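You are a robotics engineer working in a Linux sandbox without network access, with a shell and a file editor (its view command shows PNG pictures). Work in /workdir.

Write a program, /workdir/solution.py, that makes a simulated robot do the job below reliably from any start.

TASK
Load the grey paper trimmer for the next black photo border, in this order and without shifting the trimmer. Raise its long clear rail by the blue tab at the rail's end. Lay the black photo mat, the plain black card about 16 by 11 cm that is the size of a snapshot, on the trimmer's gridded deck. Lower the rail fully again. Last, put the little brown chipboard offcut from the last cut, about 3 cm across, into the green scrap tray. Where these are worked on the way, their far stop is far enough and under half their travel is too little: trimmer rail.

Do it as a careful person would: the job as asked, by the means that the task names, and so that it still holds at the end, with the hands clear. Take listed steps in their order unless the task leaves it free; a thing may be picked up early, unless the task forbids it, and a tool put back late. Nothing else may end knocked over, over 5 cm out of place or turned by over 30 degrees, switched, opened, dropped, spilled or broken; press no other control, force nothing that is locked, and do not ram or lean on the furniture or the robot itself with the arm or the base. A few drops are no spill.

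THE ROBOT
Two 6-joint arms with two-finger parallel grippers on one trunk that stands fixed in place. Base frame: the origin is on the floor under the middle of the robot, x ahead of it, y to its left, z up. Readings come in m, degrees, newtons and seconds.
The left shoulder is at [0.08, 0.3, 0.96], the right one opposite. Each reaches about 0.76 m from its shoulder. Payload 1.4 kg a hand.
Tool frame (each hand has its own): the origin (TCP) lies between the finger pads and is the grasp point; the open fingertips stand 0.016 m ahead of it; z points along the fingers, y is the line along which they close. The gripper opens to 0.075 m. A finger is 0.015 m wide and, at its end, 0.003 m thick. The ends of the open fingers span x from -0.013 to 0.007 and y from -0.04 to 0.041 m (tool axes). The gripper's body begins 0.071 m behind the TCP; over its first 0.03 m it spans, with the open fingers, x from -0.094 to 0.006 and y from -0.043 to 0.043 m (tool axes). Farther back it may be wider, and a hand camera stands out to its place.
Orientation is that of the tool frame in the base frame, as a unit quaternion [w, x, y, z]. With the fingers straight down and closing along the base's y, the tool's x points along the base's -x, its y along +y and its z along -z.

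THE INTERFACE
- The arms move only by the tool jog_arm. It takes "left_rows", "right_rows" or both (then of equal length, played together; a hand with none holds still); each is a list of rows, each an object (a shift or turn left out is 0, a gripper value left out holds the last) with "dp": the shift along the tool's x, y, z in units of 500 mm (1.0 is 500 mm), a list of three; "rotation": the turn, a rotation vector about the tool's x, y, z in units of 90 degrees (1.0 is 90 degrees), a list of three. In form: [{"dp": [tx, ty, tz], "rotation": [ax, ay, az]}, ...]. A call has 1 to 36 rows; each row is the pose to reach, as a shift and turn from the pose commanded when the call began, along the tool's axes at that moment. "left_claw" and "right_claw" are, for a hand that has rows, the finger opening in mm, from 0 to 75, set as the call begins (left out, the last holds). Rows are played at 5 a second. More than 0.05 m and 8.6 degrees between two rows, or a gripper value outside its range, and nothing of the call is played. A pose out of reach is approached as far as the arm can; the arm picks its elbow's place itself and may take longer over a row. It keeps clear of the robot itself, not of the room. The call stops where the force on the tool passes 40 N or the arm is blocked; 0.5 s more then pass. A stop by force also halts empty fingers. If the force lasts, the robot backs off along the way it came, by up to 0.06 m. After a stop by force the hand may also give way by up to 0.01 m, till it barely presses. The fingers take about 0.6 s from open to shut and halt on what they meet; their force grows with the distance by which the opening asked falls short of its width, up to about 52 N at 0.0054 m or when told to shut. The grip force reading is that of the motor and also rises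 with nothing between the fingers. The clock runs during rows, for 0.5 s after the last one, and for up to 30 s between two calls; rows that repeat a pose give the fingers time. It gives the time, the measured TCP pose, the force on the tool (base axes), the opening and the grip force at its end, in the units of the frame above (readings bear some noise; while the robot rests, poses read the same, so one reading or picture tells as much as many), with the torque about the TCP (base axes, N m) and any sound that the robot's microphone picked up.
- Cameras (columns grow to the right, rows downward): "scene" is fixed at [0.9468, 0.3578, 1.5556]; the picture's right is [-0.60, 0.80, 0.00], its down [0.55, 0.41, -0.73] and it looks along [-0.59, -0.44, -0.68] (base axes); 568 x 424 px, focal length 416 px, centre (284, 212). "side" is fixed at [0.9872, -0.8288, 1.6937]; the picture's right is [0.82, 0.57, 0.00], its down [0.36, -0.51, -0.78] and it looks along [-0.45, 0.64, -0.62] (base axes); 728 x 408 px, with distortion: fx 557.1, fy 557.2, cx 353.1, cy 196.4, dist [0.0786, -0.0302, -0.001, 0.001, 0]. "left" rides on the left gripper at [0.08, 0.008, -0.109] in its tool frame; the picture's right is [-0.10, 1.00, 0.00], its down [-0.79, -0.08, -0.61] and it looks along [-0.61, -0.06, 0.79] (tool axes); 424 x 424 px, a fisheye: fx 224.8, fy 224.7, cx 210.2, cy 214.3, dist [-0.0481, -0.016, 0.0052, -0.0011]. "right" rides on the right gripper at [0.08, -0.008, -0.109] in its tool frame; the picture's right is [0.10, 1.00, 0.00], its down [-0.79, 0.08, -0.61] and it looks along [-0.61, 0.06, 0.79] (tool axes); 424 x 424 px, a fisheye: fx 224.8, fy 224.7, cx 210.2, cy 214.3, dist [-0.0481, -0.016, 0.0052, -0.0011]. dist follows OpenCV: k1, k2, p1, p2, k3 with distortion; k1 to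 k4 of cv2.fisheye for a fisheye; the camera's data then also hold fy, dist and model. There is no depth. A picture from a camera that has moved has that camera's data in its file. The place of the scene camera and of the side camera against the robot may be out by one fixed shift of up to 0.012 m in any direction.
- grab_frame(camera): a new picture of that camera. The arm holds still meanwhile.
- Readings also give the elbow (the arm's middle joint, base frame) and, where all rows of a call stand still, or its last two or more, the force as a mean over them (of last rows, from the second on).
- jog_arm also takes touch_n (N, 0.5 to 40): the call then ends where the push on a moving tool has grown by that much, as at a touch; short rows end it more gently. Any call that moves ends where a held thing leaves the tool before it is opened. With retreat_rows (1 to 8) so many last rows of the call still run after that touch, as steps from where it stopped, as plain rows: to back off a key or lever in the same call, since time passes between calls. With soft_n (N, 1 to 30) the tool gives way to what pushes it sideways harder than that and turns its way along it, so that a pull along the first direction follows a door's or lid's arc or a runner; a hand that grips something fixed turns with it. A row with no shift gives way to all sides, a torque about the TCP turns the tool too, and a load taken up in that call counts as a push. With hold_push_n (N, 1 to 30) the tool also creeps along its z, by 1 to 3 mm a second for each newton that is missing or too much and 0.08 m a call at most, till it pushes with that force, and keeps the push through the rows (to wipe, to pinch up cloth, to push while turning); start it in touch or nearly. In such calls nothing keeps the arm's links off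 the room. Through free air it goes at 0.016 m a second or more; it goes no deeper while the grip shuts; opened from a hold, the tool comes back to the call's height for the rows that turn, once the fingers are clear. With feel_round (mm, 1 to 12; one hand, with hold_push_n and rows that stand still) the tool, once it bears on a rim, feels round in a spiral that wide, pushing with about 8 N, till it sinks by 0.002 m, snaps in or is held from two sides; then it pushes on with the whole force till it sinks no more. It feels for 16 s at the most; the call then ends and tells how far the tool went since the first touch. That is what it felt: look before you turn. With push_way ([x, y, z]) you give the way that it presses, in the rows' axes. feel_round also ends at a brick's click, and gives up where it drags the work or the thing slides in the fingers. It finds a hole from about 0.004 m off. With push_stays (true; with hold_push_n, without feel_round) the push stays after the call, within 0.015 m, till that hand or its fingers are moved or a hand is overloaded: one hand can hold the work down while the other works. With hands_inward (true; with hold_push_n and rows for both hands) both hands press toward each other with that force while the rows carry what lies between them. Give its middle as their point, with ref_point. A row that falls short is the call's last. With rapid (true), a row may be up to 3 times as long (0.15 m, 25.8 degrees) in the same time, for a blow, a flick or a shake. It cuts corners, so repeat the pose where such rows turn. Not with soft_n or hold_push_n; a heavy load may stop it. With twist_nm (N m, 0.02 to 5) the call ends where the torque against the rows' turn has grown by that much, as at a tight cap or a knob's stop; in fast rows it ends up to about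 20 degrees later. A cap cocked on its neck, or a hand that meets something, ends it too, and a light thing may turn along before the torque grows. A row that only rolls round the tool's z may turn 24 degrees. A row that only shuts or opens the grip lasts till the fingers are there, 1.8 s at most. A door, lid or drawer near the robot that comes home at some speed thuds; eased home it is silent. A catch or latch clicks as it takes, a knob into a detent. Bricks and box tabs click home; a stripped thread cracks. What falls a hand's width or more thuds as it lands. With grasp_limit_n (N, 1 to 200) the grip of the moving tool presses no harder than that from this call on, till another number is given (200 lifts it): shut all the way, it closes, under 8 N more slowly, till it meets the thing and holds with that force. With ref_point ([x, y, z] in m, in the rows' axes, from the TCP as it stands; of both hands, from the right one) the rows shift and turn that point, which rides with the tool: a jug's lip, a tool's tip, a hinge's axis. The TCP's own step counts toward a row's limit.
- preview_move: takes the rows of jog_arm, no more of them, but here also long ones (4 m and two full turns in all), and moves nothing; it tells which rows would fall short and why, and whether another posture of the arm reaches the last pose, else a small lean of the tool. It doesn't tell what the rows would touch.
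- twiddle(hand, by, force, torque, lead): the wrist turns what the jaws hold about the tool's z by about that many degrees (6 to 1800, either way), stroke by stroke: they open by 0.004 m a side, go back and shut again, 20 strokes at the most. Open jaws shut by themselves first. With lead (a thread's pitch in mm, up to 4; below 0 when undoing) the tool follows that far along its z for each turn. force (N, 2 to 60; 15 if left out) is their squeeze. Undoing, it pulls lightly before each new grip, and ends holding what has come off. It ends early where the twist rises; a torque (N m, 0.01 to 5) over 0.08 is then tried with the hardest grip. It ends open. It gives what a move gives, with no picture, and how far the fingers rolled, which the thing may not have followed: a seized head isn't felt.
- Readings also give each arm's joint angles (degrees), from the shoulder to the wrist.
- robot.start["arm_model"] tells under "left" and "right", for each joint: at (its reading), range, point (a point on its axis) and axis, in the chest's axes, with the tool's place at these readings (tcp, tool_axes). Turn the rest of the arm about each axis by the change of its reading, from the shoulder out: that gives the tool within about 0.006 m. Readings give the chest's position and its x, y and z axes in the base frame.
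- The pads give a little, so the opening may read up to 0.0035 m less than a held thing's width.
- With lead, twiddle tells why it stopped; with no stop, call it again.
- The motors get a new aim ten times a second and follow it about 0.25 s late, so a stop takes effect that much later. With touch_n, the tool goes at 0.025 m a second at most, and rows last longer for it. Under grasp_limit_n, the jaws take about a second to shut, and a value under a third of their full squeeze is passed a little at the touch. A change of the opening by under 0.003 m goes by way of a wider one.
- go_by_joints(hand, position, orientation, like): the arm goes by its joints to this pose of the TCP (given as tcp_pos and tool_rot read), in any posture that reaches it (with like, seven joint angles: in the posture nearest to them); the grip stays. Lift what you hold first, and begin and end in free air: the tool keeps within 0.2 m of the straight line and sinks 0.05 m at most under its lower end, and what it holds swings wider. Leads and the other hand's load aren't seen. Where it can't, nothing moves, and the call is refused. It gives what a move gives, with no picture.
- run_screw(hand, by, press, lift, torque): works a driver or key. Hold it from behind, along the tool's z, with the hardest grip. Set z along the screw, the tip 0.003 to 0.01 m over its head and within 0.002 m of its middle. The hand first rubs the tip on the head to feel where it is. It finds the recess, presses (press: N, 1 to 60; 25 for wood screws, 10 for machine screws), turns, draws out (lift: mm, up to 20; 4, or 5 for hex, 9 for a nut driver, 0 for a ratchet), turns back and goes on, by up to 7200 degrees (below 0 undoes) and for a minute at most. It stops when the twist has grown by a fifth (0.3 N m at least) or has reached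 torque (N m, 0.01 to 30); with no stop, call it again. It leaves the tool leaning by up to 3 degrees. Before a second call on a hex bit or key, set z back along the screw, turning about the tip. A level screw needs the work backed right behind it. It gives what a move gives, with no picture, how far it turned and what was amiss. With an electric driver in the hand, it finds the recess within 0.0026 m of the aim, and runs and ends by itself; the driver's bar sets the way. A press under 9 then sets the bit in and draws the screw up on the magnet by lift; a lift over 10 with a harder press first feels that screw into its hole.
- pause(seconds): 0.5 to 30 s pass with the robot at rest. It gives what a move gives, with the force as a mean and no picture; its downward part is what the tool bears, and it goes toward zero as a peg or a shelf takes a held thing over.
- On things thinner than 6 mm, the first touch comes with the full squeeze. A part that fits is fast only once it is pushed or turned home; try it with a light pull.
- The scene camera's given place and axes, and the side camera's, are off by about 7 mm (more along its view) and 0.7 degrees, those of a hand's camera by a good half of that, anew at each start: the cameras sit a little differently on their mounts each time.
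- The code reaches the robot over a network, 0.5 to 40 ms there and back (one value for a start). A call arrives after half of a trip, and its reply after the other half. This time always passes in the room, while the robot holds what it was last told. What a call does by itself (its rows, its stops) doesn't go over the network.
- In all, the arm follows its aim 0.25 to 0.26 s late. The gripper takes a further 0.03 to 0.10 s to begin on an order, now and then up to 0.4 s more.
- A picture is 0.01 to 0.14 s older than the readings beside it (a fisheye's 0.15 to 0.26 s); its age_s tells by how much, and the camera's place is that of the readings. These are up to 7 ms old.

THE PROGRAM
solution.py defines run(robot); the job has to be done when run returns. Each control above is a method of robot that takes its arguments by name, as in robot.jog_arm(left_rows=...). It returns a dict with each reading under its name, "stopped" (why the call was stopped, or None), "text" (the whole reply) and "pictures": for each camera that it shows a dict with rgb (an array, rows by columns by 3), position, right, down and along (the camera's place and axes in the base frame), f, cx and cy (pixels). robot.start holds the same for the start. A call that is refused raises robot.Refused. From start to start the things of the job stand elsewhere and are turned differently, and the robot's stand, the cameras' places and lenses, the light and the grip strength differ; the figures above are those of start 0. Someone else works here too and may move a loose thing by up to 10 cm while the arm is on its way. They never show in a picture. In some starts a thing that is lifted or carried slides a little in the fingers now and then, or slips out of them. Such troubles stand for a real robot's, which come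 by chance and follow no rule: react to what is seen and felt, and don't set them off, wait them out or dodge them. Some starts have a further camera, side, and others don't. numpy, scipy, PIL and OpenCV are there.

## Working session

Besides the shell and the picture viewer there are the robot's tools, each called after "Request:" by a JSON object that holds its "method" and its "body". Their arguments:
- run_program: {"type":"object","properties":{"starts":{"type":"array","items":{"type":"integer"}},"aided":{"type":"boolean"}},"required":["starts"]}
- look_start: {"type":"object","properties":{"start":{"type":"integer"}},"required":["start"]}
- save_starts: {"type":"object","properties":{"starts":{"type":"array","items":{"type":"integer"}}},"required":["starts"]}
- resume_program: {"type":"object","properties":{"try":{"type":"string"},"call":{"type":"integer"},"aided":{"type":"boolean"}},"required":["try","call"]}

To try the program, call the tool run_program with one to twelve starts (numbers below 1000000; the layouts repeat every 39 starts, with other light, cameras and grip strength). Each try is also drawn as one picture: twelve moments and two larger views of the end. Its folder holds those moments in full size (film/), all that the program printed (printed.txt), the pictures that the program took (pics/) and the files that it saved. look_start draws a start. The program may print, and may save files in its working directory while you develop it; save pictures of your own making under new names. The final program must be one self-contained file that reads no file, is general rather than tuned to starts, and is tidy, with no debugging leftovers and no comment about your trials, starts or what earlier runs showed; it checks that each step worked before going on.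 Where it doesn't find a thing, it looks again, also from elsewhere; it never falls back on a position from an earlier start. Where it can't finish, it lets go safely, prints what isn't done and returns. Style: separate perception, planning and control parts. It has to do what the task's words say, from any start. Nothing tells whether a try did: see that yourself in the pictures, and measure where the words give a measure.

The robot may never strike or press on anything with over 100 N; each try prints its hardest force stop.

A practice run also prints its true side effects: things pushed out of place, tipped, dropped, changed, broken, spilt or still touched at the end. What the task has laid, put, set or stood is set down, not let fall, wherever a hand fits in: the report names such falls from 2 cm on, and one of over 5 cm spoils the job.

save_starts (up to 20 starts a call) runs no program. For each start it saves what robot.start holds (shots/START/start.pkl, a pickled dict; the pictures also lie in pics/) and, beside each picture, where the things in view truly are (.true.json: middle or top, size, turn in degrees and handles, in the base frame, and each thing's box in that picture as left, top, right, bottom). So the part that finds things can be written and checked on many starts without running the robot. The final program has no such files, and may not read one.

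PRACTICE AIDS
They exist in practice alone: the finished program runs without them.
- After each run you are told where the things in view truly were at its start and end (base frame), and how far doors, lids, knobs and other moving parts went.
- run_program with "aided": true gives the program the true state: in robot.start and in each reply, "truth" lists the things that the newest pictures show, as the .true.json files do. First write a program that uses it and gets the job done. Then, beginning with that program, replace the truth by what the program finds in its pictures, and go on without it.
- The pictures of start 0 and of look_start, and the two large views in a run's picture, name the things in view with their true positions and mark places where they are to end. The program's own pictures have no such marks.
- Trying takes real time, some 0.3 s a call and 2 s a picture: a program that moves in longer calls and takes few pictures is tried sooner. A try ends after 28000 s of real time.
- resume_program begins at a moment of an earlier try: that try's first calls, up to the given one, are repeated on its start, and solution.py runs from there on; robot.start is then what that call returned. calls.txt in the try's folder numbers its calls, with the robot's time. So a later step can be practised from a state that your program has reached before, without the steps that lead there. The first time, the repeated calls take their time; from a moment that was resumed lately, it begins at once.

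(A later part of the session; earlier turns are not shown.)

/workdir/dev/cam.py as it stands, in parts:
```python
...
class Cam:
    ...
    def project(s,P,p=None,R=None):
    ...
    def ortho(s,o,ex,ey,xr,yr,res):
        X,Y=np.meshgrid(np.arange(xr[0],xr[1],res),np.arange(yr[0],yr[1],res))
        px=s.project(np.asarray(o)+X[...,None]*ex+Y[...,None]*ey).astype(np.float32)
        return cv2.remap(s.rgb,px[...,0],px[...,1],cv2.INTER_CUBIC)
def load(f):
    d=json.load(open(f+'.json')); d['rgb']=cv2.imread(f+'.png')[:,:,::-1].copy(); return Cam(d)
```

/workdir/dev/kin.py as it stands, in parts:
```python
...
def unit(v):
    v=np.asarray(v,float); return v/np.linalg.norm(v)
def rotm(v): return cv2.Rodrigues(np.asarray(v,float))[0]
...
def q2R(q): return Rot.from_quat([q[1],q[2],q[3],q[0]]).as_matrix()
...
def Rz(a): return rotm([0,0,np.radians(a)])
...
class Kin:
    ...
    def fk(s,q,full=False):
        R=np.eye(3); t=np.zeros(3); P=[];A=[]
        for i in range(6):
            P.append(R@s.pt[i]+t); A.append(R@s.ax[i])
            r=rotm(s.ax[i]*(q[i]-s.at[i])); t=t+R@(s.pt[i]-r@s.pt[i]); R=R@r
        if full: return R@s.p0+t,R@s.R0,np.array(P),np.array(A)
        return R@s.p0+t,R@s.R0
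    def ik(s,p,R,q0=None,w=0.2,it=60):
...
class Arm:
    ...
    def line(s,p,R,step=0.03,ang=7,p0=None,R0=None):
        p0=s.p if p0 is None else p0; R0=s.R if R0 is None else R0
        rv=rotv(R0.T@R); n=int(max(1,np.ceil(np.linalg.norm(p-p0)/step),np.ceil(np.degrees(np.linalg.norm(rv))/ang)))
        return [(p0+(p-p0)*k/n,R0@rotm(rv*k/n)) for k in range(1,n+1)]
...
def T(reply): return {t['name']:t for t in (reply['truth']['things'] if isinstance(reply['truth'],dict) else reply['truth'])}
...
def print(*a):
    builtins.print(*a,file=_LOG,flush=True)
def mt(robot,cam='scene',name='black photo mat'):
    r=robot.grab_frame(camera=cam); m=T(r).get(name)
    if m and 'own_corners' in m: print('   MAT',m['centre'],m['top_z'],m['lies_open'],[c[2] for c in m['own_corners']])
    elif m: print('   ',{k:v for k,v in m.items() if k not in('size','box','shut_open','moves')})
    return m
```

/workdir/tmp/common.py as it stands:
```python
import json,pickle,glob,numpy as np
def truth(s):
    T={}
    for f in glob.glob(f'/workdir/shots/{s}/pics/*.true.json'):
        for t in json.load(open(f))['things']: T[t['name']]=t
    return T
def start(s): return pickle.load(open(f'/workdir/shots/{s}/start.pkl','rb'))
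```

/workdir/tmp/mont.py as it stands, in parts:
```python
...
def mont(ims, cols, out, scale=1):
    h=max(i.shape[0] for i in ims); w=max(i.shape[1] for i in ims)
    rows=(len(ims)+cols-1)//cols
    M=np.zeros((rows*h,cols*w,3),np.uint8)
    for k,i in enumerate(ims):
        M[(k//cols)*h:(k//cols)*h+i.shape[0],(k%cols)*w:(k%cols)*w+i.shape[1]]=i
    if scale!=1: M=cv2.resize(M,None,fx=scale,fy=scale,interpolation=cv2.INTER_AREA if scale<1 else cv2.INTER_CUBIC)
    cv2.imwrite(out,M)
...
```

```bash
cd /workdir; cat > dev/reg.py <<'E'
import numpy as np, cv2
from kin import rotm, rotv, Rz
def chans(rgb):
    f=np.sqrt(rgb.astype(np.float32)/255+0.01)
    return cv2.GaussianBlur(f,(0,0),0.8)
def handmask(c,p,R,w):
    m=np.zeros(c.rgb.shape[:2],np.uint8)
    cv2.circle(m,(int(c.c[0]),int(c.c[1])),228,1,-1)
    h=w/2
    for sg in (-1,1):
        P=np.array([[0.005,h-0.001,0.018],[0.005,h+0.005,0.018],[0.009,h+0.028,-0.06],[-0.02,h+0.043,-0.06],[-0.04,h+0.035,-0.07],[-0.045,h-0.007,-0.06]])*[1,sg,1]
        cv2.fillConvexPoly(m,cv2.convexHull(c.project(p+P@R.T).astype(np.int32)),0)
    cv2.rectangle(m,(108,292),(326,424),0,-1)
    m[:2]=0;m[-2:]=0;m[:,:2]=0;m[:,-2:]=0
    return cv2.erode(m,np.ones((9,9),np.uint8))
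def poly_edges(P,wts,step=0.005,sides=None):
    P=np.array(P,float); out=[]; c=P.mean(0)
    for i in range(len(P)):
        if sides is not None and i not in sides: continue
        a,b=P[i],P[(i+1)%len(P)]; n=max(3,int(np.linalg.norm(b-a)/step)); t=(np.arange(n)+.5)/n
        t=t[1:-1] if n>6 else t
        d=(b-a)/np.linalg.norm(b-a); nn=(a+b)/2-c; nn-=d*(nn@d); nn/=np.linalg.norm(nn)
        out+=[np.r_[a+(b-a)*k,d,nn,wts] for k in t]
    return np.array(out)
def sample(img,px):
    px=px.astype(np.float32); return cv2.remap(img,px[...,0],px[...,1],cv2.INTER_LINEAR)
def match(c,img,mask,E,p,R,rad):
    P=E[:,:3]; x=c.project(P,p,R); t=c.project(P+1e-3*E[:,3:6],p,R)-x; o=c.project(P+1e-3*E[:,6:9],p,R)-x
    n=np.c_[-t[:,1],t[:,0]]; ln=np.linalg.norm(n,axis=1); n/=ln[:,None]; sc=(n*o).sum(1); n*=np.sign(sc)[:,None]
    s=np.arange(-rad-1,rad+1.01,0.5)
    px=x[:,None]+n[:,None]*s[None,:,None]
    prof=(sample(img,px)*E[:,None,9:12]).sum(-1); ok=sample(mask,px)>0
    g=(prof[:,2:]-prof[:,:-2])*ok[:,1:-1]; s=s[1:-1]
    k=np.argmax(g*np.exp(-0.5*(s/rad)**2),1); i=np.arange(len(P)); kk=np.clip(k,1,len(s)-2)
    a,b,d=g[i,kk-1],g[i,kk],g[i,kk+1]
    off=s[kk]+0.5*np.clip(0.5*(a-d)/(a-2*b+d-1e-9),-1,1)
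    good=(k==kk)&(b>0.012)&ok[:,ok.shape[1]//2]&(np.abs(sc)>0.1)
    return good,x+n*off[:,None],n,np.clip(ln,0.2,1)
def register(c,mask,E,piv,rads=(25,18,12,8,5,3,2,2),prior=(0.015,0.08),x0=None):
    img=chans(c.rgb); x=np.zeros(6) if x0 is None else x0.copy()
    def pose(x):
        r=rotm(x[3:]); return piv+r@(c.p-piv)+x[:3],r@c.R
    W=np.repeat(1/np.array(prior),3)
    for rad in rads:
        g,m,n,ln=match(c,img,mask,E,*pose(x),rad); P=E[g,:3]; m=m[g]; n=n[g]; ln=ln[g]
        f=lambda x:((c.project(P,*pose(x))-m)*n).sum(1)
        for it in range(4):
            r=f(x); J=np.column_stack([(f(x+1e-5*e)-r)/1e-5 for e in np.eye(6)])
            sg=max(rad/4,0.5); w=ln/(1+(r/sg)**2)**2/sg**2*0.1
            H=J.T@(J*w[:,None])+np.diag(W**2); x=x-np.linalg.solve(H,J.T@(w*r)+W**2*x)
    r=f(x)
    return x,pose(x),np.sqrt(np.diag(np.linalg.inv(H))),(np.abs(r)<0.8).sum(),len(r)
def truth_edges(t,deck=None):
    E=[]
    for n,wt in [('black photo mat',[.5,.4,.1]),('narrow black mat',[.5,.4,.1]),('beach snapshot',[0,0,-1]),('hills snapshot',[0,0,-1]),('journal card',[.5,0,-1])]:
        if n in t:
            P=np.array(t[n]['own_corners']); e=poly_edges(P,wt)
            ax=P[1]-P[0] if np.linalg.norm(P[1]-P[0])>np.linalg.norm(P[2]-P[1]) else P[2]-P[1]
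            s=(e[:,:3]-P.mean(0))@ax/(ax@ax)*2
            e[:,2]=P[:,2].mean()+0.0003+(t[n]['top_z']-P[:,2].mean()-0.0007)*(1-s*s); E.append(e)
    return np.vstack(E)
E
cat > tmp/ident.py <<'E'
import sys; sys.path[:0]=['/workdir/tmp','/workdir/dev']
from common import *; from cam import *; from kin import *; from reg import *; from mont import mont
np.set_printoptions(suppress=True,linewidth=200,precision=1)
ims=[]
for s in [13,2,11]:
    log=pickle.load(open(f'/workdir/runs/006_start{s}/data.pkl','rb')); st=start(s); K=Kin(st,'left'); t=truth(s); E=truth_edges(t)
    c0=Cam(st['pictures']['left']); R0=q2R(st['left_tool_rot']); mp=R0.T@(c0.p-st['left_tcp_pos']); mR=R0.T@c0.R
    D=Rz(t['trimmer deck']['yaw']); o=np.array(t['trimmer deck']['top']); acc=0;ws=1e-9
    for d in log:
        if 'pic' not in d: continue
        c=Cam(d['pic']); R=c.R@mR.T; p=c.p-R@mp; d['p'],d['R']=p,R; d['qm']=K.ik(p,R,d['qj'])[0]
        m=handmask(c,p,R,d['w'])
        x,(cp,cR),sd,ni,n=register(c,m,E,p); d.update(x=x,sd=sd,ni=ni,n=n,cp=cp,cR=cR,good=ni>0.7*n and ni>60 and sd[3:].max()<0.008)
        if s==13 and d['tag']!='big': print(d['tag'],np.degrees(d['qm']),x[:3]*1e3,np.degrees(x[3:]),sd[:3]*1e3,ni,n)
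        if d['good']:
            c.p,c.R=cp,cR; a=(o,D[:,1],D[:,0],(-.22,.22),(-.14,.13),0.0005); im=c.ortho(*a).astype(float); c.rgb=m; mm=c.ortho(*a)
            X,Y=np.meshgrid(np.arange(-.22,.22,.0005),np.arange(-.14,.13,.0005)); V=o+X[...,None]*D[:,1]+Y[...,None]*D[:,0]-cp
            w=(mm*(np.abs(V[...,2])/(V**2).sum(-1))**8)[...,None]; acc=acc+im*w; ws=ws+w
    print(s,sum(d.get('good',0) for d in log))
    pickle.dump(log,open(f'/workdir/tmp/id{s}.pkl','wb'))
    im=(255*(acc/ws/255)**0.7).astype(np.uint8)[:,:,::-1].copy()
    for k in range(0,881,40): cv2.line(im,(k,0),(k,8),(0,255,0)); 
    for k in range(0,541,40): cv2.line(im,(0,k),(8,k),(0,255,0))
    ims.append(im)
mont(ims,2,'/workdir/tmp/a.png')
E
python3 tmp/ident.py
```

```text
base [14.5 38.5 78.5 48.6 88.5 -5.4] [-0.9  4.4 -3.8] [ 1.4  2.  -1.3] [2.  1.4 0.7] 112 112
j0 [18.5 38.5 78.6 48.6 88.5 -5.1] [-1.3  4.8 -3.9] [ 1.8  1.5 -1.3] [2.6 2.  0.9] 88 88
j0 [14.9 38.2 78.6 48.9 88.7 -5.1] [-1.4  2.3 -3.5] [ 1.5  2.  -1.6] [2.1 1.4 0.6] 112 112
j1 [14.9 40.9 78.9 48.5 88.7 -5.2] [-1.3  2.1 -2.5] [ 1.4  1.9 -1.6] [1.7 1.1 0.5] 111 111
j1 [14.8 38.7 78.6 48.9 88.7 -5.2] [-1.6  2.2 -3.8] [ 1.4  2.  -1.6] [2.1 1.3 0.6] 113 113
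j2 [14.8 38.5 82.3 48.8 88.6 -5.2] [-1.3  2.  -3.1] [ 1.4  2.1 -1.7] [1.7 0.9 0.6] 116 119
j2 [14.9 38.1 78.9 49.  88.6 -5.1] [-0.8  2.7 -3.2] [ 1.3  2.2 -1.5] [2.2 1.3 0.6] 115 115
j3 [14.8 38.  78.8 52.7 88.7 -5.2] [-0.9  2.6 -2.5] [ 1.3  2.  -1.6] [2.2 1.  0.6] 122 129
j3 [14.8 38.  78.8 49.1 88.6 -5.1] [-1.1  2.4 -3.4] [ 1.3  2.1 -1.5] [2.1 1.1 0.6] 116 116
j4 [14.8 38.  78.8 48.8 92.2 -5.1] [-1.   2.5 -3.5] [ 1.3  2.2 -1.6] [2.1 1.1 0.7] 117 122
j4 [14.8 38.  78.8 48.7 88.9 -5.2] [-0.9  2.9 -3.5] [ 1.4  2.1 -1.5] [2.  1.2 0.6] 114 114
j5 [14.8 38.  78.7 48.8 88.8 -1.3] [-1.1  3.  -3.5] [ 1.5  2.  -1.5] [2.3 1.3 0.6] 111 113
j5 [14.8 38.  78.9 48.6 88.7 -4.5] [-1.3  3.1 -3.5] [ 1.4  2.  -1.4] [2.  1.1 0.6] 114 114
13 3
2 2
11 3
```

View /workdir/tmp/a.png

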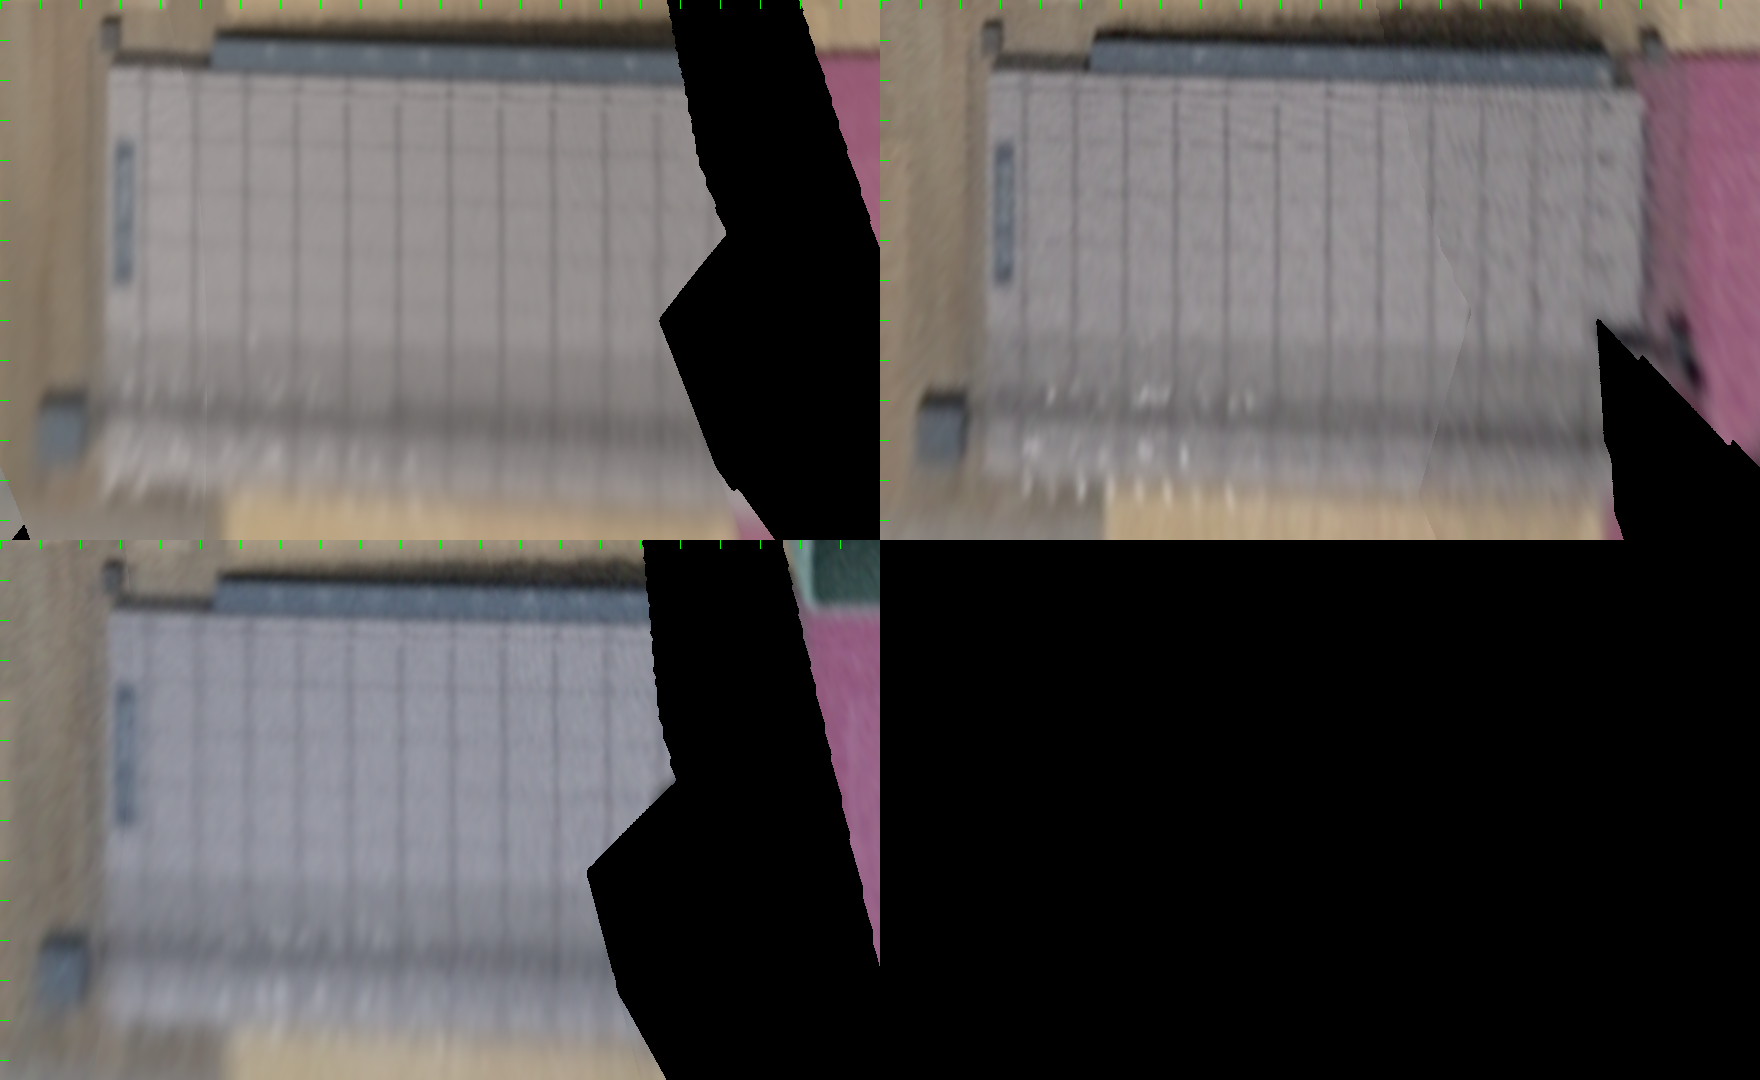

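```bash
cd /workdir; cat > tmp/ba.py <<'E'
import sys; sys.path[:0]=['/workdir/tmp','/workdir/dev']
from common import *; from cam import *; from kin import *; from reg import *; from mont import mont
np.set_printoptions(suppress=True,linewidth=200,precision=1)
G=[0,-.3,-.7]; B=[1,0,-1]; L=[.4,.3,.2]
# name, axis const ('u'/'v'), value, z, range, outward sign, weights
M=[['near','v',-.166,0,(-.1,.04),-1,G],['far','v',.161,0,(-.1,.012),1,[0,-1,0]],['far2','v',.161,0,(.04,.095),1,[0,-1,0]],['left','u',-.105,0,(-.16,.155),-1,[-.5,-.3,-.2]],['right','u',.098,0,(-.16,.155),1,[.3,0,-1]],
['lab_n','v',-.163,0,(-.066,-.002),-1,L],['lab_f','v',-.153,0,(-.066,-.002),1,L],['lab_l','u',-.07,0,(-.161,-.155),-1,L],['lab_r','u',.002,0,(-.161,-.155),1,L],
['tab_n','v',-.2,.008,(.05,.07),-1,B],['tab_l','u',.046,.008,(-.197,-.18),-1,B],['tab_r','u',.074,.008,(-.197,-.18),1,B],['tab_f','v',-.176,.008,(.05,.07),1,B],
['table','v',-.11,-.011,(-.45,-.13),-1,[-.5,-.4,0]],['table2','v',-.11,-.011,(.13,.35),-1,[-.5,-.4,0]]]
tilt=0.02
def edges(t):
    D=Rz(t['trimmer deck']['yaw']); o=np.array(t['trimmer deck']['top']); E=[];I=[];V=[]
    for i,(n,a,val,z,r,sg,w) in enumerate(M):
        for s in np.linspace(*r,max(4,int((r[1]-r[0])/.005))):
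            P=[val,s] if a=='u' else [s,val]; tv=0 if 'table' in n else P[1]
            E.append(np.r_[o+D@[*P,z+tilt*tv],D[:,1 if a=='u' else 0],sg*D[:,0 if a=='u' else 1],w]); I.append(i);V.append(tv)
    E0=truth_edges(t)
    return np.vstack([E,E0]),np.r_[I,[-1]*len(E0)],np.r_[V,[0]*len(E0)]
views=[]
for s in range(39):
    st=start(s)
    for n in('scene','side'):
        c=Cam(st['pictures'][n]); m=np.ones(c.rgb.shape[:2],np.uint8); m[:3]=m[-3:]=0; m[:,:3]=m[:,-3:]=0
        views.append(dict(c=c,m=m,t=truth(s),piv=c.p,s=s,n=n,x=None,prior=(0.01,0.015)))
for s in [13,2,11]:
    for d in pickle.load(open(f'/workdir/tmp/id{s}.pkl','rb')):
        if 'pic' in d and d['tag']=='big':
            c=Cam(d['pic']); views.append(dict(c=c,m=handmask(c,d['p'],d['R'],d['w']),t=truth(s),piv=d['p'],s=s,n='left',x=None,d=d,prior=(0.015,0.08)))
N=2*len(M)+1
for it in range(5):
    H=np.eye(N)/0.01**2; b=np.zeros(N); ng=0
    for v in views:
        c=v['c']; E,I,V=edges(v['t'])
        x,(cp,cR),sd,ni,n=register(c,v['m'],E,v['piv'],prior=v['prior'],**(dict(x0=v['x'],rads=(4,2)) if v.get('good') else {} if v['n']=='left' else dict(rads=(12,8,5,3,2))))
        v.update(x=x,cp=cp,cR=cR,sd=sd,ni=ni,nn=n,good=ni>.6*n and ni>100)
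        if not v['good']: continue
        ng+=1
        g,m,nn,ln=match(c,chans(c.rgb),v['m'],E,cp,cR,4 if it<3 else 2); E,I,V,m,nn,ln=E[g],I[g],V[g],m[g],nn[g],ln[g]
        f=lambda x,dP=0:((c.project(E[:,:3]+dP,cp+x[:3],rotm(x[3:])@cR)-m)*nn).sum(1)
        z=np.zeros(6); r=f(z); Jc=np.column_stack([(f(1e-5*e)-r)/1e-5 for e in np.eye(6)])
        ja=(f(z,1e-5*E[:,6:9])-r)/1e-5; jz=(f(z,np.array([0,0,1e-5]))-r)/1e-5
        Jm=np.zeros((len(r),N)); k=np.where(I>=0)[0]; Jm[k,2*I[k]]=ja[k]; Jm[k,2*I[k]+1]=jz[k]; Jm[:,-1]=jz*V
        sg=1.5 if it<3 else 0.6; w=(ln/(1+(r/sg)**2)**2)[:,None]
        A=np.linalg.inv(Jc.T@(Jc*w)+np.diag(np.repeat(1/np.array(v['prior'])**2,3))); C=Jm.T@(Jc*w)
        H+=Jm.T@(Jm*w)-C@A@C.T; b+=Jm.T@(w[:,0]*r)-C@A@(Jc.T@(w[:,0]*r))
    dx=-np.linalg.solve(H,b)
    for i,e in enumerate(M): e[2]+=e[5]*dx[2*i]; e[3]+=dx[2*i+1]
    tilt+=dx[-1]; print(ng,len(views),'tilt',np.degrees(tilt))
print([(e[0],round(e[2]*1e3,1).item(),round(e[3]*1e3,1).item()) for e in M])
pickle.dump(views,open('/workdir/tmp/views.pkl','wb'))
ims=[]
for sel in (lambda v:v['n']!='left',lambda v:v['n']=='left'):
    acc=0;ws=1e-12
    for v in views:
        if not(v['good'] and sel(v)): continue
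        t=v['t'];c=v['c']; D=Rz(t['trimmer deck']['yaw'])@rotm([tilt,0,0]); o=np.array(t['trimmer deck']['top'])
        c.p,c.R=v['cp'],v['cR']; a=(o,D[:,1],D[:,0],(-.22,.22),(-.14,.13),0.0005); im=c.ortho(*a).astype(float); c.rgb=v['m']; mm=c.ortho(*a)
        X,Y=np.meshgrid(np.arange(-.22,.22,.0005),np.arange(-.14,.13,.0005)); V=o+X[...,None]*D[:,1]+Y[...,None]*D[:,0]-c.p
        w=(mm*(np.abs(V[...,2])/(V**2).sum(-1))**8)[...,None]; acc=acc+im*w; ws=ws+w
    im=(255*(acc/ws/255)**0.7).astype(np.uint8)[:,:,::-1].copy()
    for k in range(0,881,40): cv2.line(im,(k,0),(k,8),(0,255,0)); 
    for k in range(0,541,40): cv2.line(im,(0,k),(8,k),(0,255,0))
    ims.append(im)
mont(ims,2,'/workdir/tmp/a.png')
E
python3 tmp/ba.py
```

```text
169 186 tilt 1.2813417507027196
169 186 tilt 1.3182124386780525
173 186 tilt 1.3317919994661982
173 186 tilt 1.3285115811234325
174 186 tilt 1.324103194296513
[('near', -166.4, 3.1), ('far', 158.3, 1.7), ('far2', 158.6, 1.5), ('left', -101.0, 0.6), ('right', 100.9, 1.2), ('lab_n', -162.5, 1.5), ('lab_f', -152.2, 1.5), ('lab_l', -65.3, 0.9), ('lab_r', 5.7, 1.0), ('tab_n', -194.4, 9.2), ('tab_l', 47.3, 8.7), ('tab_r', 75.7, 9.3), ('tab_f', -171.2, 8.6), ('table', -110.1, -11.3), ('table2', -108.9, -11.1)]
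```

View /workdir/tmp/a.png

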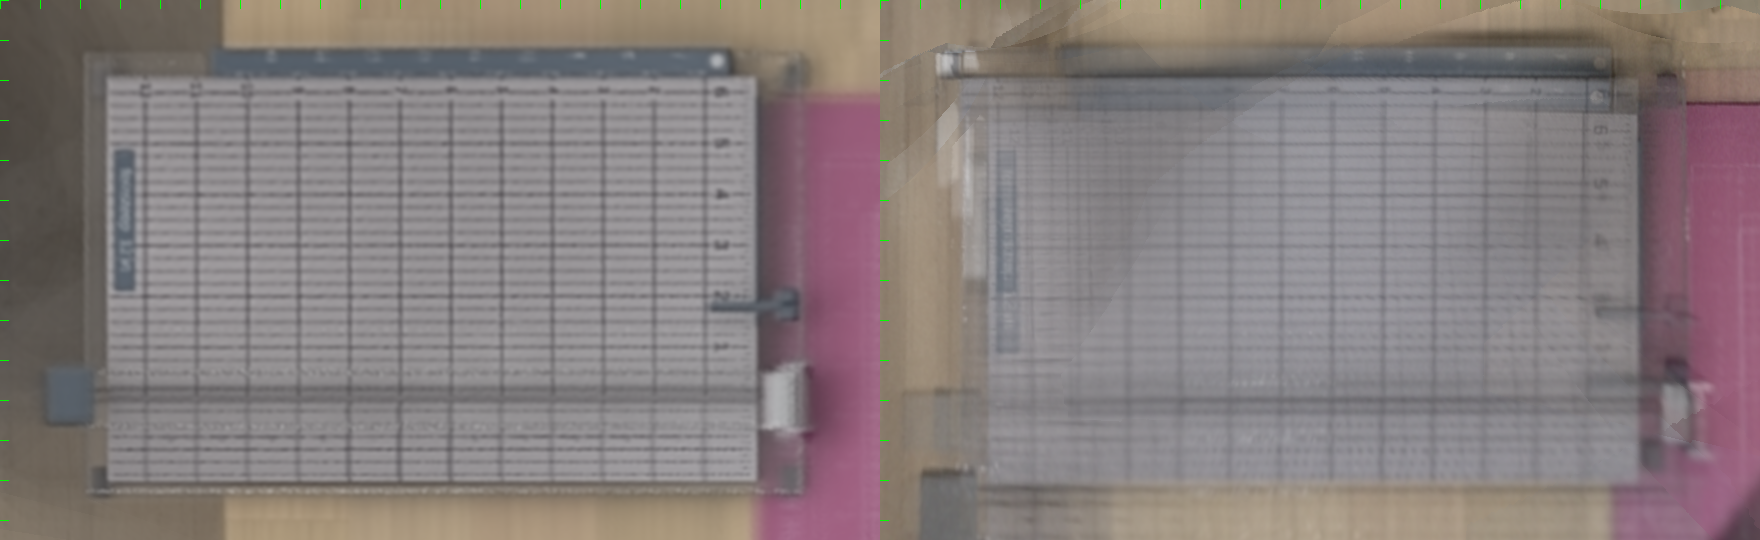

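```bash
cd /workdir; cat >> dev/reg.py <<'E'
G=[0,-.3,-.7]; B=[1,0,-1]; L=[.4,.3,.2]
M=[['near','v',-.1664,.0013,(-.098,.04),-1,G],['far','v',.1585,.0013,(-.098,.006),1,[0,-1,0]],['far2','v',.1585,.0013,(.022,.095),1,[0,-1,0]],['left','u',-.101,.0013,(-.16,.155),-1,[-.5,-.3,-.2]],['right','u',.101,.0013,(-.16,.155),1,[.3,0,-1]],
['lab_n','v',-.1625,.0013,(-.062,.002),-1,L],['lab_f','v',-.1522,.0013,(-.062,.002),1,L],['lab_l','u',-.0653,.0013,(-.161,-.155),-1,L],['lab_r','u',.0057,.0013,(-.161,-.155),1,L],
['tab_n','v',-.1946,.009,(.05,.072),-1,B],['tab_l','u',.0473,.009,(-.192,-.175),-1,B],['tab_r','u',.0757,.009,(-.192,-.175),1,B],['tab_f','v',-.1712,.009,(.05,.072),1,B],
['table','v',-.1096,-.011,(-.45,-.13),-1,[-.5,-.4,0]],['table2','v',-.1096,-.011,(.13,.35),-1,[-.5,-.4,0]]]
def all_edges(t,tilt=0.0231):
    D=Rz(t['trimmer deck']['yaw']); o=np.array(t['trimmer deck']['top']); E=[]
    for i,(n,a,val,z,r,sg,w) in enumerate(M):
        for s in np.linspace(*r,max(4,int((r[1]-r[0])/.005))):
            P=[val,s] if a=='u' else [s,val]; tv=0 if 'table' in n else P[1]
            E.append(np.r_[o+D@[*P,z+tilt*tv],D[:,1 if a=='u' else 0],sg*D[:,0 if a=='u' else 1],w])
    return np.vstack([E,truth_edges(t)])
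E
cat > tmp/ident2.py <<'E'
import sys; sys.path[:0]=['/workdir/tmp','/workdir/dev']
from common import *; from cam import *; from kin import *; from reg import *
np.set_printoptions(suppress=True,linewidth=200,precision=2)
def basis(K,d,kinds):
    p,R,P,A=K.fk(d['qm'],True); J=np.vstack([np.cross(A,p-P).T,A.T]); cols=[]
    ms=[(1,(P[1]+P[2])/2,1.2),(2,(P[2]+P[3])/2,0.9),(3,P[4],0.45),(4,P[5],0.4),(5,p+R@[-0.043,0,-0.1],0.5)]
    tau=np.array([sum(A[j]@np.cross(c-P[j],[0,0,-9.8*m]) for k,c,m in ms if k>=j) for j in range(6)])
    if 'o' in kinds: cols.append(J*0.03)
    if 'm' in kinds: cols.append(np.block([[R*0.004,0*R],[0*R,R*0.02]]))
    if 'g' in kinds: cols.append((J*tau)[:,1:]*0.03)
    if 'b' in kinds: cols.append(J*np.tanh((d['qm']-d['qc'])/0.002)*0.01)
    if 's' in kinds: cols.append((J*np.tanh(tau/0.05))[:,3:]*0.01)
    if 'w' in kinds: cols.append(np.block([[np.eye(3)*0.004,np.cross(np.eye(3),p-P[0]).T*0.01],[0*R,np.eye(3)*0.01]]))
    return np.hstack(cols)
for s in [13,2,11]:
    log=[d for d in pickle.load(open(f'/workdir/tmp/id{s}.pkl','rb')) if 'pic' in d and d['tag'] in('big','base')]; K=Kin(start(s),'left'); E=all_edges(truth(s))
    def fit(kinds):
        G=[d for d in log if d['good']]; A=np.vstack([basis(K,d,kinds) for d in G]); y=np.hstack([d['x'] for d in G]); sd=np.hstack([np.hypot(d['sd'],[.001]*3+[.002]*3) for d in G]); w=np.ones(len(y))
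        for _ in range(20):
            th=np.linalg.solve(A.T@(A*(w/sd**2)[:,None])+np.eye(A.shape[1]),A.T@(w*y/sd**2)); r=((y-A@th)/sd).reshape(-1,6); w=np.repeat(1/(1+(r**2).mean(1)),6)
        return th,(y-A@th).reshape(-1,6)
    th=None
    for it in range(3):
        for d in log:
            c=Cam(d['pic']); m=handmask(c,d['p'],d['R'],d['w'])
            x,_,sd,ni,n=register(c,m,E,d['p'],**({} if th is None else dict(x0=basis(K,d,'omg')@th,rads=(8,5,3,2))))
            d.update(x=x,sd=sd,ni=ni,n=n,good=ni>.7*n and ni>100)
        th,r=fit('omg')
    print(s,sum(d['good'] for d in log),len(log)); S=np.array([1e3]*3+[57.3]*3)
    X=np.array([d['x'] for d in log if d['good']]); print('raw mean',X.mean(0)*S,'std',X.std(0)*S)
    for k in ['o','om','omg','omgb','omgs','omgw','omgbsw']:
        th,r=fit(k); print(k,np.sqrt((r**2).mean(0))*S, th if k in('omg','omgbsw') else '')
    pickle.dump(log,open(f'/workdir/tmp/id2_{s}.pkl','wb'))
E
python3 tmp/ident2.py
```

```text
13 35 37
raw mean [ 0.69  2.75 -5.45  1.88  1.79 -1.03] std [2.2  2.94 2.75 0.9  0.5  0.32]
o [2.51 2.8  1.58 0.38 0.26 0.2 ] 
om [2.35 2.21 1.46 0.38 0.22 0.19] 
omg [1.95 2.   1.44 0.37 0.25 0.2 ] [-0.05  0.29 -0.34  1.26  0.15 -0.67 -0.1   0.03  1.48 -0.28  0.19  0.44  0.01 -0.11  0.59 -0.71 -0.06]
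omgb [1.65 1.45 1.28 0.35 0.25 0.19] 
omgs [1.95 2.   1.45 0.37 0.25 0.2 ] 
omgw [0.8  1.09 0.99 0.19 0.16 0.18] 
omgbsw [0.65 0.71 0.88 0.18 0.17 0.13] [-0.04  0.65  0.14  0.85  0.22 -0.68  0.03  0.23  0.73 -0.25  0.04  0.4   0.02  0.    0.31  0.43  0.01  0.29  0.08 -0.01  0.01  0.11  0.09  0.28  0.1   0.04  1.94 -0.74  0.06 -0.87 -2.5   0.01]
2 35 37
raw mean [-2.46  8.98 -3.64 -0.69  3.51 -0.09] std [2.92 3.54 4.01 1.09 0.31 0.65]
o [3.35 2.6  1.78 0.34 0.33 0.21] 
om [2.67 2.46 1.66 0.32 0.28 0.2 ] 
omg [2.45 2.31 1.52 0.37 0.24 0.19] [-0.87  0.76 -1.11  1.37 -1.52 -0.19  0.1   0.68 -0.75  0.32  0.11 -0.02 -0.01  0.08  0.31 -0.66 -0.01]
omgb [2.48 2.11 1.53 0.33 0.27 0.16] 
omgs [2.44 2.3  1.52 0.37 0.24 0.19] 
omgw [2.19 2.14 0.88 0.2  0.19 0.18] 
omgbsw [2.16 2.08 0.81 0.17 0.19 0.13] [-0.37  0.62 -0.14  1.09 -1.57  0.19 -0.01  0.47 -1.18  0.26  0.06 -0.23  0.01  0.05  0.16  0.36 -0.03  0.3   0.09  0.01  0.04  0.06  0.07  0.36  0.04 -0.21  2.15  1.01 -0.26 -0.01 -1.83  0.12]
11 36 37
raw mean [ 0.44  7.67 -2.72  2.06  2.47 -1.89] std [2.39 2.96 3.99 1.12 0.74 0.28]
o [2.82 2.56 1.53 0.31 0.31 0.17] 
om [2.27 2.66 1.49 0.31 0.29 0.18] 
omg [1.66 2.47 1.38 0.35 0.33 0.18] [-0.41  0.81 -0.92  1.79 -0.3  -1.21 -0.56  0.41  0.12 -0.08  0.02  0.71 -0.01 -0.07  0.57 -0.5  -0.04]
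omgb [1.56 1.93 1.16 0.32 0.34 0.17] 
omgs [1.66 2.46 1.38 0.35 0.33 0.18] 
omgw [0.92 1.09 1.03 0.24 0.27 0.19] 
omgbsw [0.81 0.66 0.79 0.24 0.26 0.13] [-0.13  0.69 -0.25  1.37 -0.27 -1.01 -0.39  0.47 -0.78 -0.15 -0.08  0.57  0.01  0.03  0.24  0.14 -0.01  0.32  0.11  0.02  0.04  0.12  0.12  0.46  0.17 -0.06  2.47  0.08 -0.09 -0.44 -1.62  0.04]
```

```bash
cd /workdir; python3 - <<'E'
import sys; sys.path[:0]=['/workdir/tmp','/workdir/dev']
from common import *; from cam import *; from kin import *; from mont import mont
V={(v['s'],v['n']):v for v in pickle.load(open('tmp/views.pkl','rb'))}
def tri(obs):
    A=0;b=0;Ls=[]
    for s,px in obs:
        v=V[s,'scene']; c=v['c']; c.p,c.R=v['cp'],v['cR']; d=c.ray([px])[0]; M=np.eye(3)-np.outer(d,d); A=A+M; b=b+M@c.p; Ls.append((M,c.p))
    x=np.linalg.solve(A,b); print(x.round(3),[round(float(np.linalg.norm(M@(x-p))),3) for M,p in Ls])
tri([(6,(326,181)),(15,(305,209)),(12,(331,72)),(13,(342,28)),(11,(248,136)),(16,(233,100))])
tri([(6,(326,196)),(15,(306,232)),(12,(331,94)),(13,(341,51)),(11,(248,162)),(16,(233,126))])
tri([(6,(322,127)),(15,(286,154))])
for s in range(3): print(V[s,'scene']['x'].round(3),V[s,'side']['x'].round(3))
X=np.array([v['x'] for k,v in V.items() if k[1]!='left' and v['good']]); print(X.std(0),np.abs(X).max(0))
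# mean finger silhouette
acc=0
for s in range(39):
    c=Cam(start(s)['pictures']['left']); g=c.rgb.astype(float).mean(-1); acc=acc+np.clip(g/np.median(g[100:250,100:320]),0,1)
    if s<4: print(c.f,c.c,c.k)
im=(acc/39*255).astype(np.uint8); im=cv2.resize(im[170:380,60:370],None,fx=4,fy=4,interpolation=cv2.INTER_CUBIC)
cv2.imwrite('tmp/a.png',im)
E
```

```text
[0.16  0.433 0.862] [0.007, 0.007, 0.004, 0.021, 0.006, 0.006]
[0.155 0.438 0.793] [0.004, 0.002, 0.005, 0.02, 0.014, 0.004]
[-0.074  0.436  0.858] [0.001, 0.001]
[-0.003  0.    -0.002  0.003  0.002 -0.006] [ 0.002  0.002 -0.004 -0.007 -0.003 -0.004]
[ 0.008 -0.002 -0.004 -0.003 -0.006  0.002] [ 0.004  0.002 -0.005 -0.002 -0.     0.002]
[-0.    -0.001 -0.008 -0.014 -0.001 -0.004] [ 0.     0.002 -0.006 -0.01   0.002 -0.004]
[0.00321741 0.00333716 0.00460877 0.00603746 0.0038948  0.0047925 ] [0.00923282 0.01017995 0.01735924 0.01549141 0.01035502 0.01329163]
[224.8 224.7] [209.7 213.8] [-0.0481 -0.016   0.0052 -0.0011]
[224.8 224.7] [209.7 213.8] [-0.0481 -0.016   0.0052 -0.0011]
[224.8 224.7] [209.7 213.8] [-0.0481 -0.016   0.0052 -0.0011]
[224.8 224.7] [209.7 213.8] [-0.0481 -0.016   0.0052 -0.0011]
```

View /workdir/tmp/a.png

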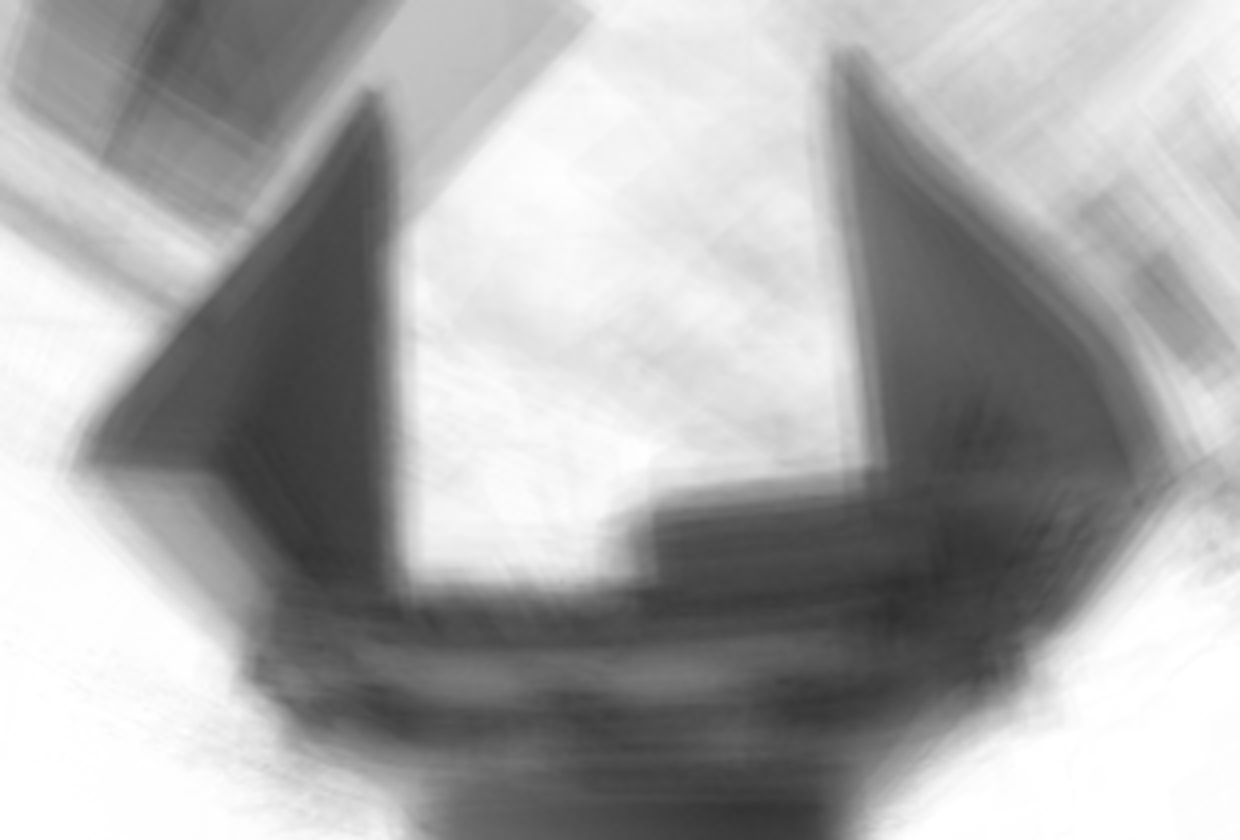

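```bash
cd /workdir; cat > tmp/fing.py <<'E'
import sys; sys.path[:0]=['/workdir/tmp','/workdir/dev']
from common import *; from cam import *; from kin import *; from reg import *
np.set_printoptions(suppress=True,linewidth=200,precision=1)
C=[]
for s in range(39):
    st=start(s); c=Cam(st['pictures']['left']); R0=q2R(st['left_tool_rot']); c.p=R0.T@(c.p-st['left_tcp_pos']); c.R=R0.T@c.R; C.append(c)
print(np.mean([c.p for c in C],0)*1e3,np.std([c.p for c in C],0)*1e3)
c=C[0]
def bp(px,ax,val):
    d=c.ray(np.array(px)/4+[59.6,169.6]); return c.p+d*((val-c.p[ax])/d[:,ax])[:,None]
curves=[(bp([(383,110),(390,160),(392,220),(394,300),(396,380),(397,450),(400,540)],1,-.0375),[-1,0,0]),
(bp([(833,75),(832,130),(838,200),(845,280),(855,360),(865,440)],1,.0375),[-1,0,0]),
(bp([(355,105),(335,135),(310,175),(280,215),(245,255),(210,295),(150,360),(100,415)],0,.004),[0,-1,0]),
(bp([(868,62),(885,90),(915,135),(950,180),(1010,235),(1080,300),(1130,370)],0,.004),[0,1,0])]
tipz=0.016
for it in range(5):
    E=[];I=[]
    for k,(P,n) in enumerate(curves):
        for i in range(len(P)):
            d=unit(P[min(i+1,len(P)-1)]-P[max(i-1,0)]); E.append(np.r_[P[i],d,n,.4,.4,.2]); I.append((k,i))
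    for sg in(-1,1): E.append(np.r_[0.003,sg*0.0392,tipz,0,1,0,0,0,1,.4,.4,.2])
    E=np.array(E); res=[];X=[]
    for c in C:
        m=np.ones((424,424),np.uint8); x,(p,R),sd,ni,n=register(c,m,np.vstack([E]*4),c.p,rads=(10,6,4,3),prior=(0.0025,0.004)); X.append(x)
        g,mm,nn,ln=match(c,chans(c.rgb),m,E,p,R,3); r=((mm-c.project(E[:,:3],p,R))*nn).sum(1); j=((c.project(E[:,:3]+1e-4*E[:,6:9],p,R)-c.project(E[:,:3],p,R))*nn).sum(1)/1e-4
        res.append(np.where(g,r/j,np.nan))
    res=np.array(res); md=np.nanmedian(res,0); X=np.array(X)
    for (k,i),d in zip(I,md): curves[k][0][i]+=d*np.array(curves[k][1])
    tipz+=md[-2:].mean()
print(np.median(X,0)*1e3,X.std(0)*1e3,sd*1e3,tipz); print(np.nanmedian(np.abs(res-md),0)*1e3)
for P,n in curves: print((P*1e3).round(1).tolist())
E
python3 tmp/fing.py; grep -n "short" -B1 runs/003*/printed.txt | cut -c1-200 | head
```

```text
[  79.9    8.  -110. ] [0.8 0.9 0.1]
[-0.4  0.2 -0.2 -0.1 -0.1 -0.1] [1.3 1.4 0.8 0.4 0.5 0.5] [0.6 0.6 1.3 3.7 3.7 3.8] 0.019125778599857993
[nan nan nan 0.6 0.7 0.6 0.4 nan nan nan nan nan 1.1 0.1 0.3 0.2 0.1 0.2 0.2 0.1 0.2 0.2 0.2 0.2 0.2 0.1 0.2 0.4 0.5 1. ]
[[nan, nan, nan], [nan, nan, nan], [nan, nan, nan], [-24.0, -37.5, -4.4], [-31.7, -37.5, -15.5], [-38.8, -37.5, -25.8], [-47.1, -37.5, -39.0]]
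[[nan, nan, nan], [nan, nan, nan], [nan, nan, nan], [nan, nan, nan], [nan, nan, nan], [-32.6, 37.5, -34.7]]
[[4.0, -40.7, 14.8], [4.0, -42.2, 6.1], [4.0, -44.1, -4.4], [4.0, -46.8, -13.8], [4.0, -50.4, -22.4], [4.0, -53.6, -30.4], [4.0, -58.7, -42.5], [4.0, -62.7, -52.2]]
[[4.0, 42.2, 15.4], [4.0, 43.9, 6.6], [4.0, 46.1, -6.0], [4.0, 49.9, -17.1], [4.0, 55.0, -29.4], [4.0, 60.4, -42.4], [4.0, 63.1, -54.5]]
27-{'stopped': None, 'text': 'every row is in reach', 'every row is in reach': '', 'truth': [{'name': 'trimmer rail', 'centre': [0.631, -0.037, 0.774], 'handles': [[0.509, -0.166, 0.774]], 'moves': 't
28:{'stopped': None, 'text': 'left hand would fall short: row 1 (row 1: joint 4 at its end (1 is at the shoulder); short by 0.377 m and 0.0 degrees; no clear posture reaches the last pose from here)',/workdir/tmp/fing.py:27: RuntimeWarning: All-NaN slice encountered
  res=np.array(res); md=np.nanmedian(res,0); X=np.array(X)
/workdir/tmp/fing.py:30: RuntimeWarning: All-NaN slice encountered
  print(np.median(X,0)*1e3,X.std(0)*1e3,sd*1e3,tipz); print(np.nanmedian(np.abs(res-md),0)*1e3)
```

```bash
cd /workdir; python3 - <<'E'
import sys; sys.path[:0]=['/workdir/tmp','/workdir/dev']
from common import *; from cam import *; from kin import *; from mont import mont
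np.set_printoptions(suppress=True,linewidth=200,precision=2)
ims=[]
for s in [13,2,11]:
    log=pickle.load(open(f'/workdir/runs/006_start{s}/data.pkl','rb')); st=start(s); K=Kin(st,'left'); A=[];b=[];C=[]
    for d in log:
        qm=K.ik(d['p'],d['R'],d['qj'])[0]; p,R,P,Ax=K.fk(qm,True); J=np.vstack([np.cross(Ax,p-P).T,Ax.T])
        A.append((np.linalg.inv(J.T)*(qm-d['qc']))[:3]); b+=d['F']
        if 'pic' in d: C.append(d['R'].T@(d['pic']['position']-d['p'])*1e3)
    print('kp',np.linalg.lstsq(np.vstack(A),np.array(b),rcond=None)[0],np.mean(C,0),np.std(C,0),q2R(st['left_tool_rot']).T@(st['pictures']['left']['position']-st['left_tcp_pos'])*1e3)
    t=truth(s); o=np.array(t['chipboard offcut']['centre']); L=[]
    for d in pickle.load(open(f'/workdir/tmp/id2_{s}.pkl','rb')):
        c=Cam(d['pic']); r=rotm(d['x'][3:]); c.p=d['p']+r@(c.p-d['p'])+d['x'][:3]; c.R=r@c.R; px=c.project(o)
        if np.linalg.norm(px-210)<170 and px[1]<215: L.append((np.linalg.norm(c.p-o),c))
    L.sort(key=lambda a:a[0])
    for k in range(6): ims.append(L[k*len(L)//7][1].ortho(o,np.array([1,0,0]),np.array([0,-1,0]),(-.06,.06),(-.06,.06),.0005)[:,:,::-1])
mont(ims,6,'tmp/a.png')
E
```

```text
kp [ 53.72  52.55  12.13 -27.27  15.75  -4.26] [  79.95    8.94 -109.93] [0.6  0.36 0.28] [  79.5     8.98 -109.93]
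kp [ 70.22  54.94  28.79  -6.89 -23.96   4.85] [  79.45    8.85 -109.8 ] [0.61 0.5  0.29] [  79.2     8.7  -110.09]
kp [ 39.59  68.35  19.1  -17.7   -1.96  -4.  ] [  79.29    7.3  -109.55] [0.35 0.53 0.33] [  79.65    7.09 -109.75]
```

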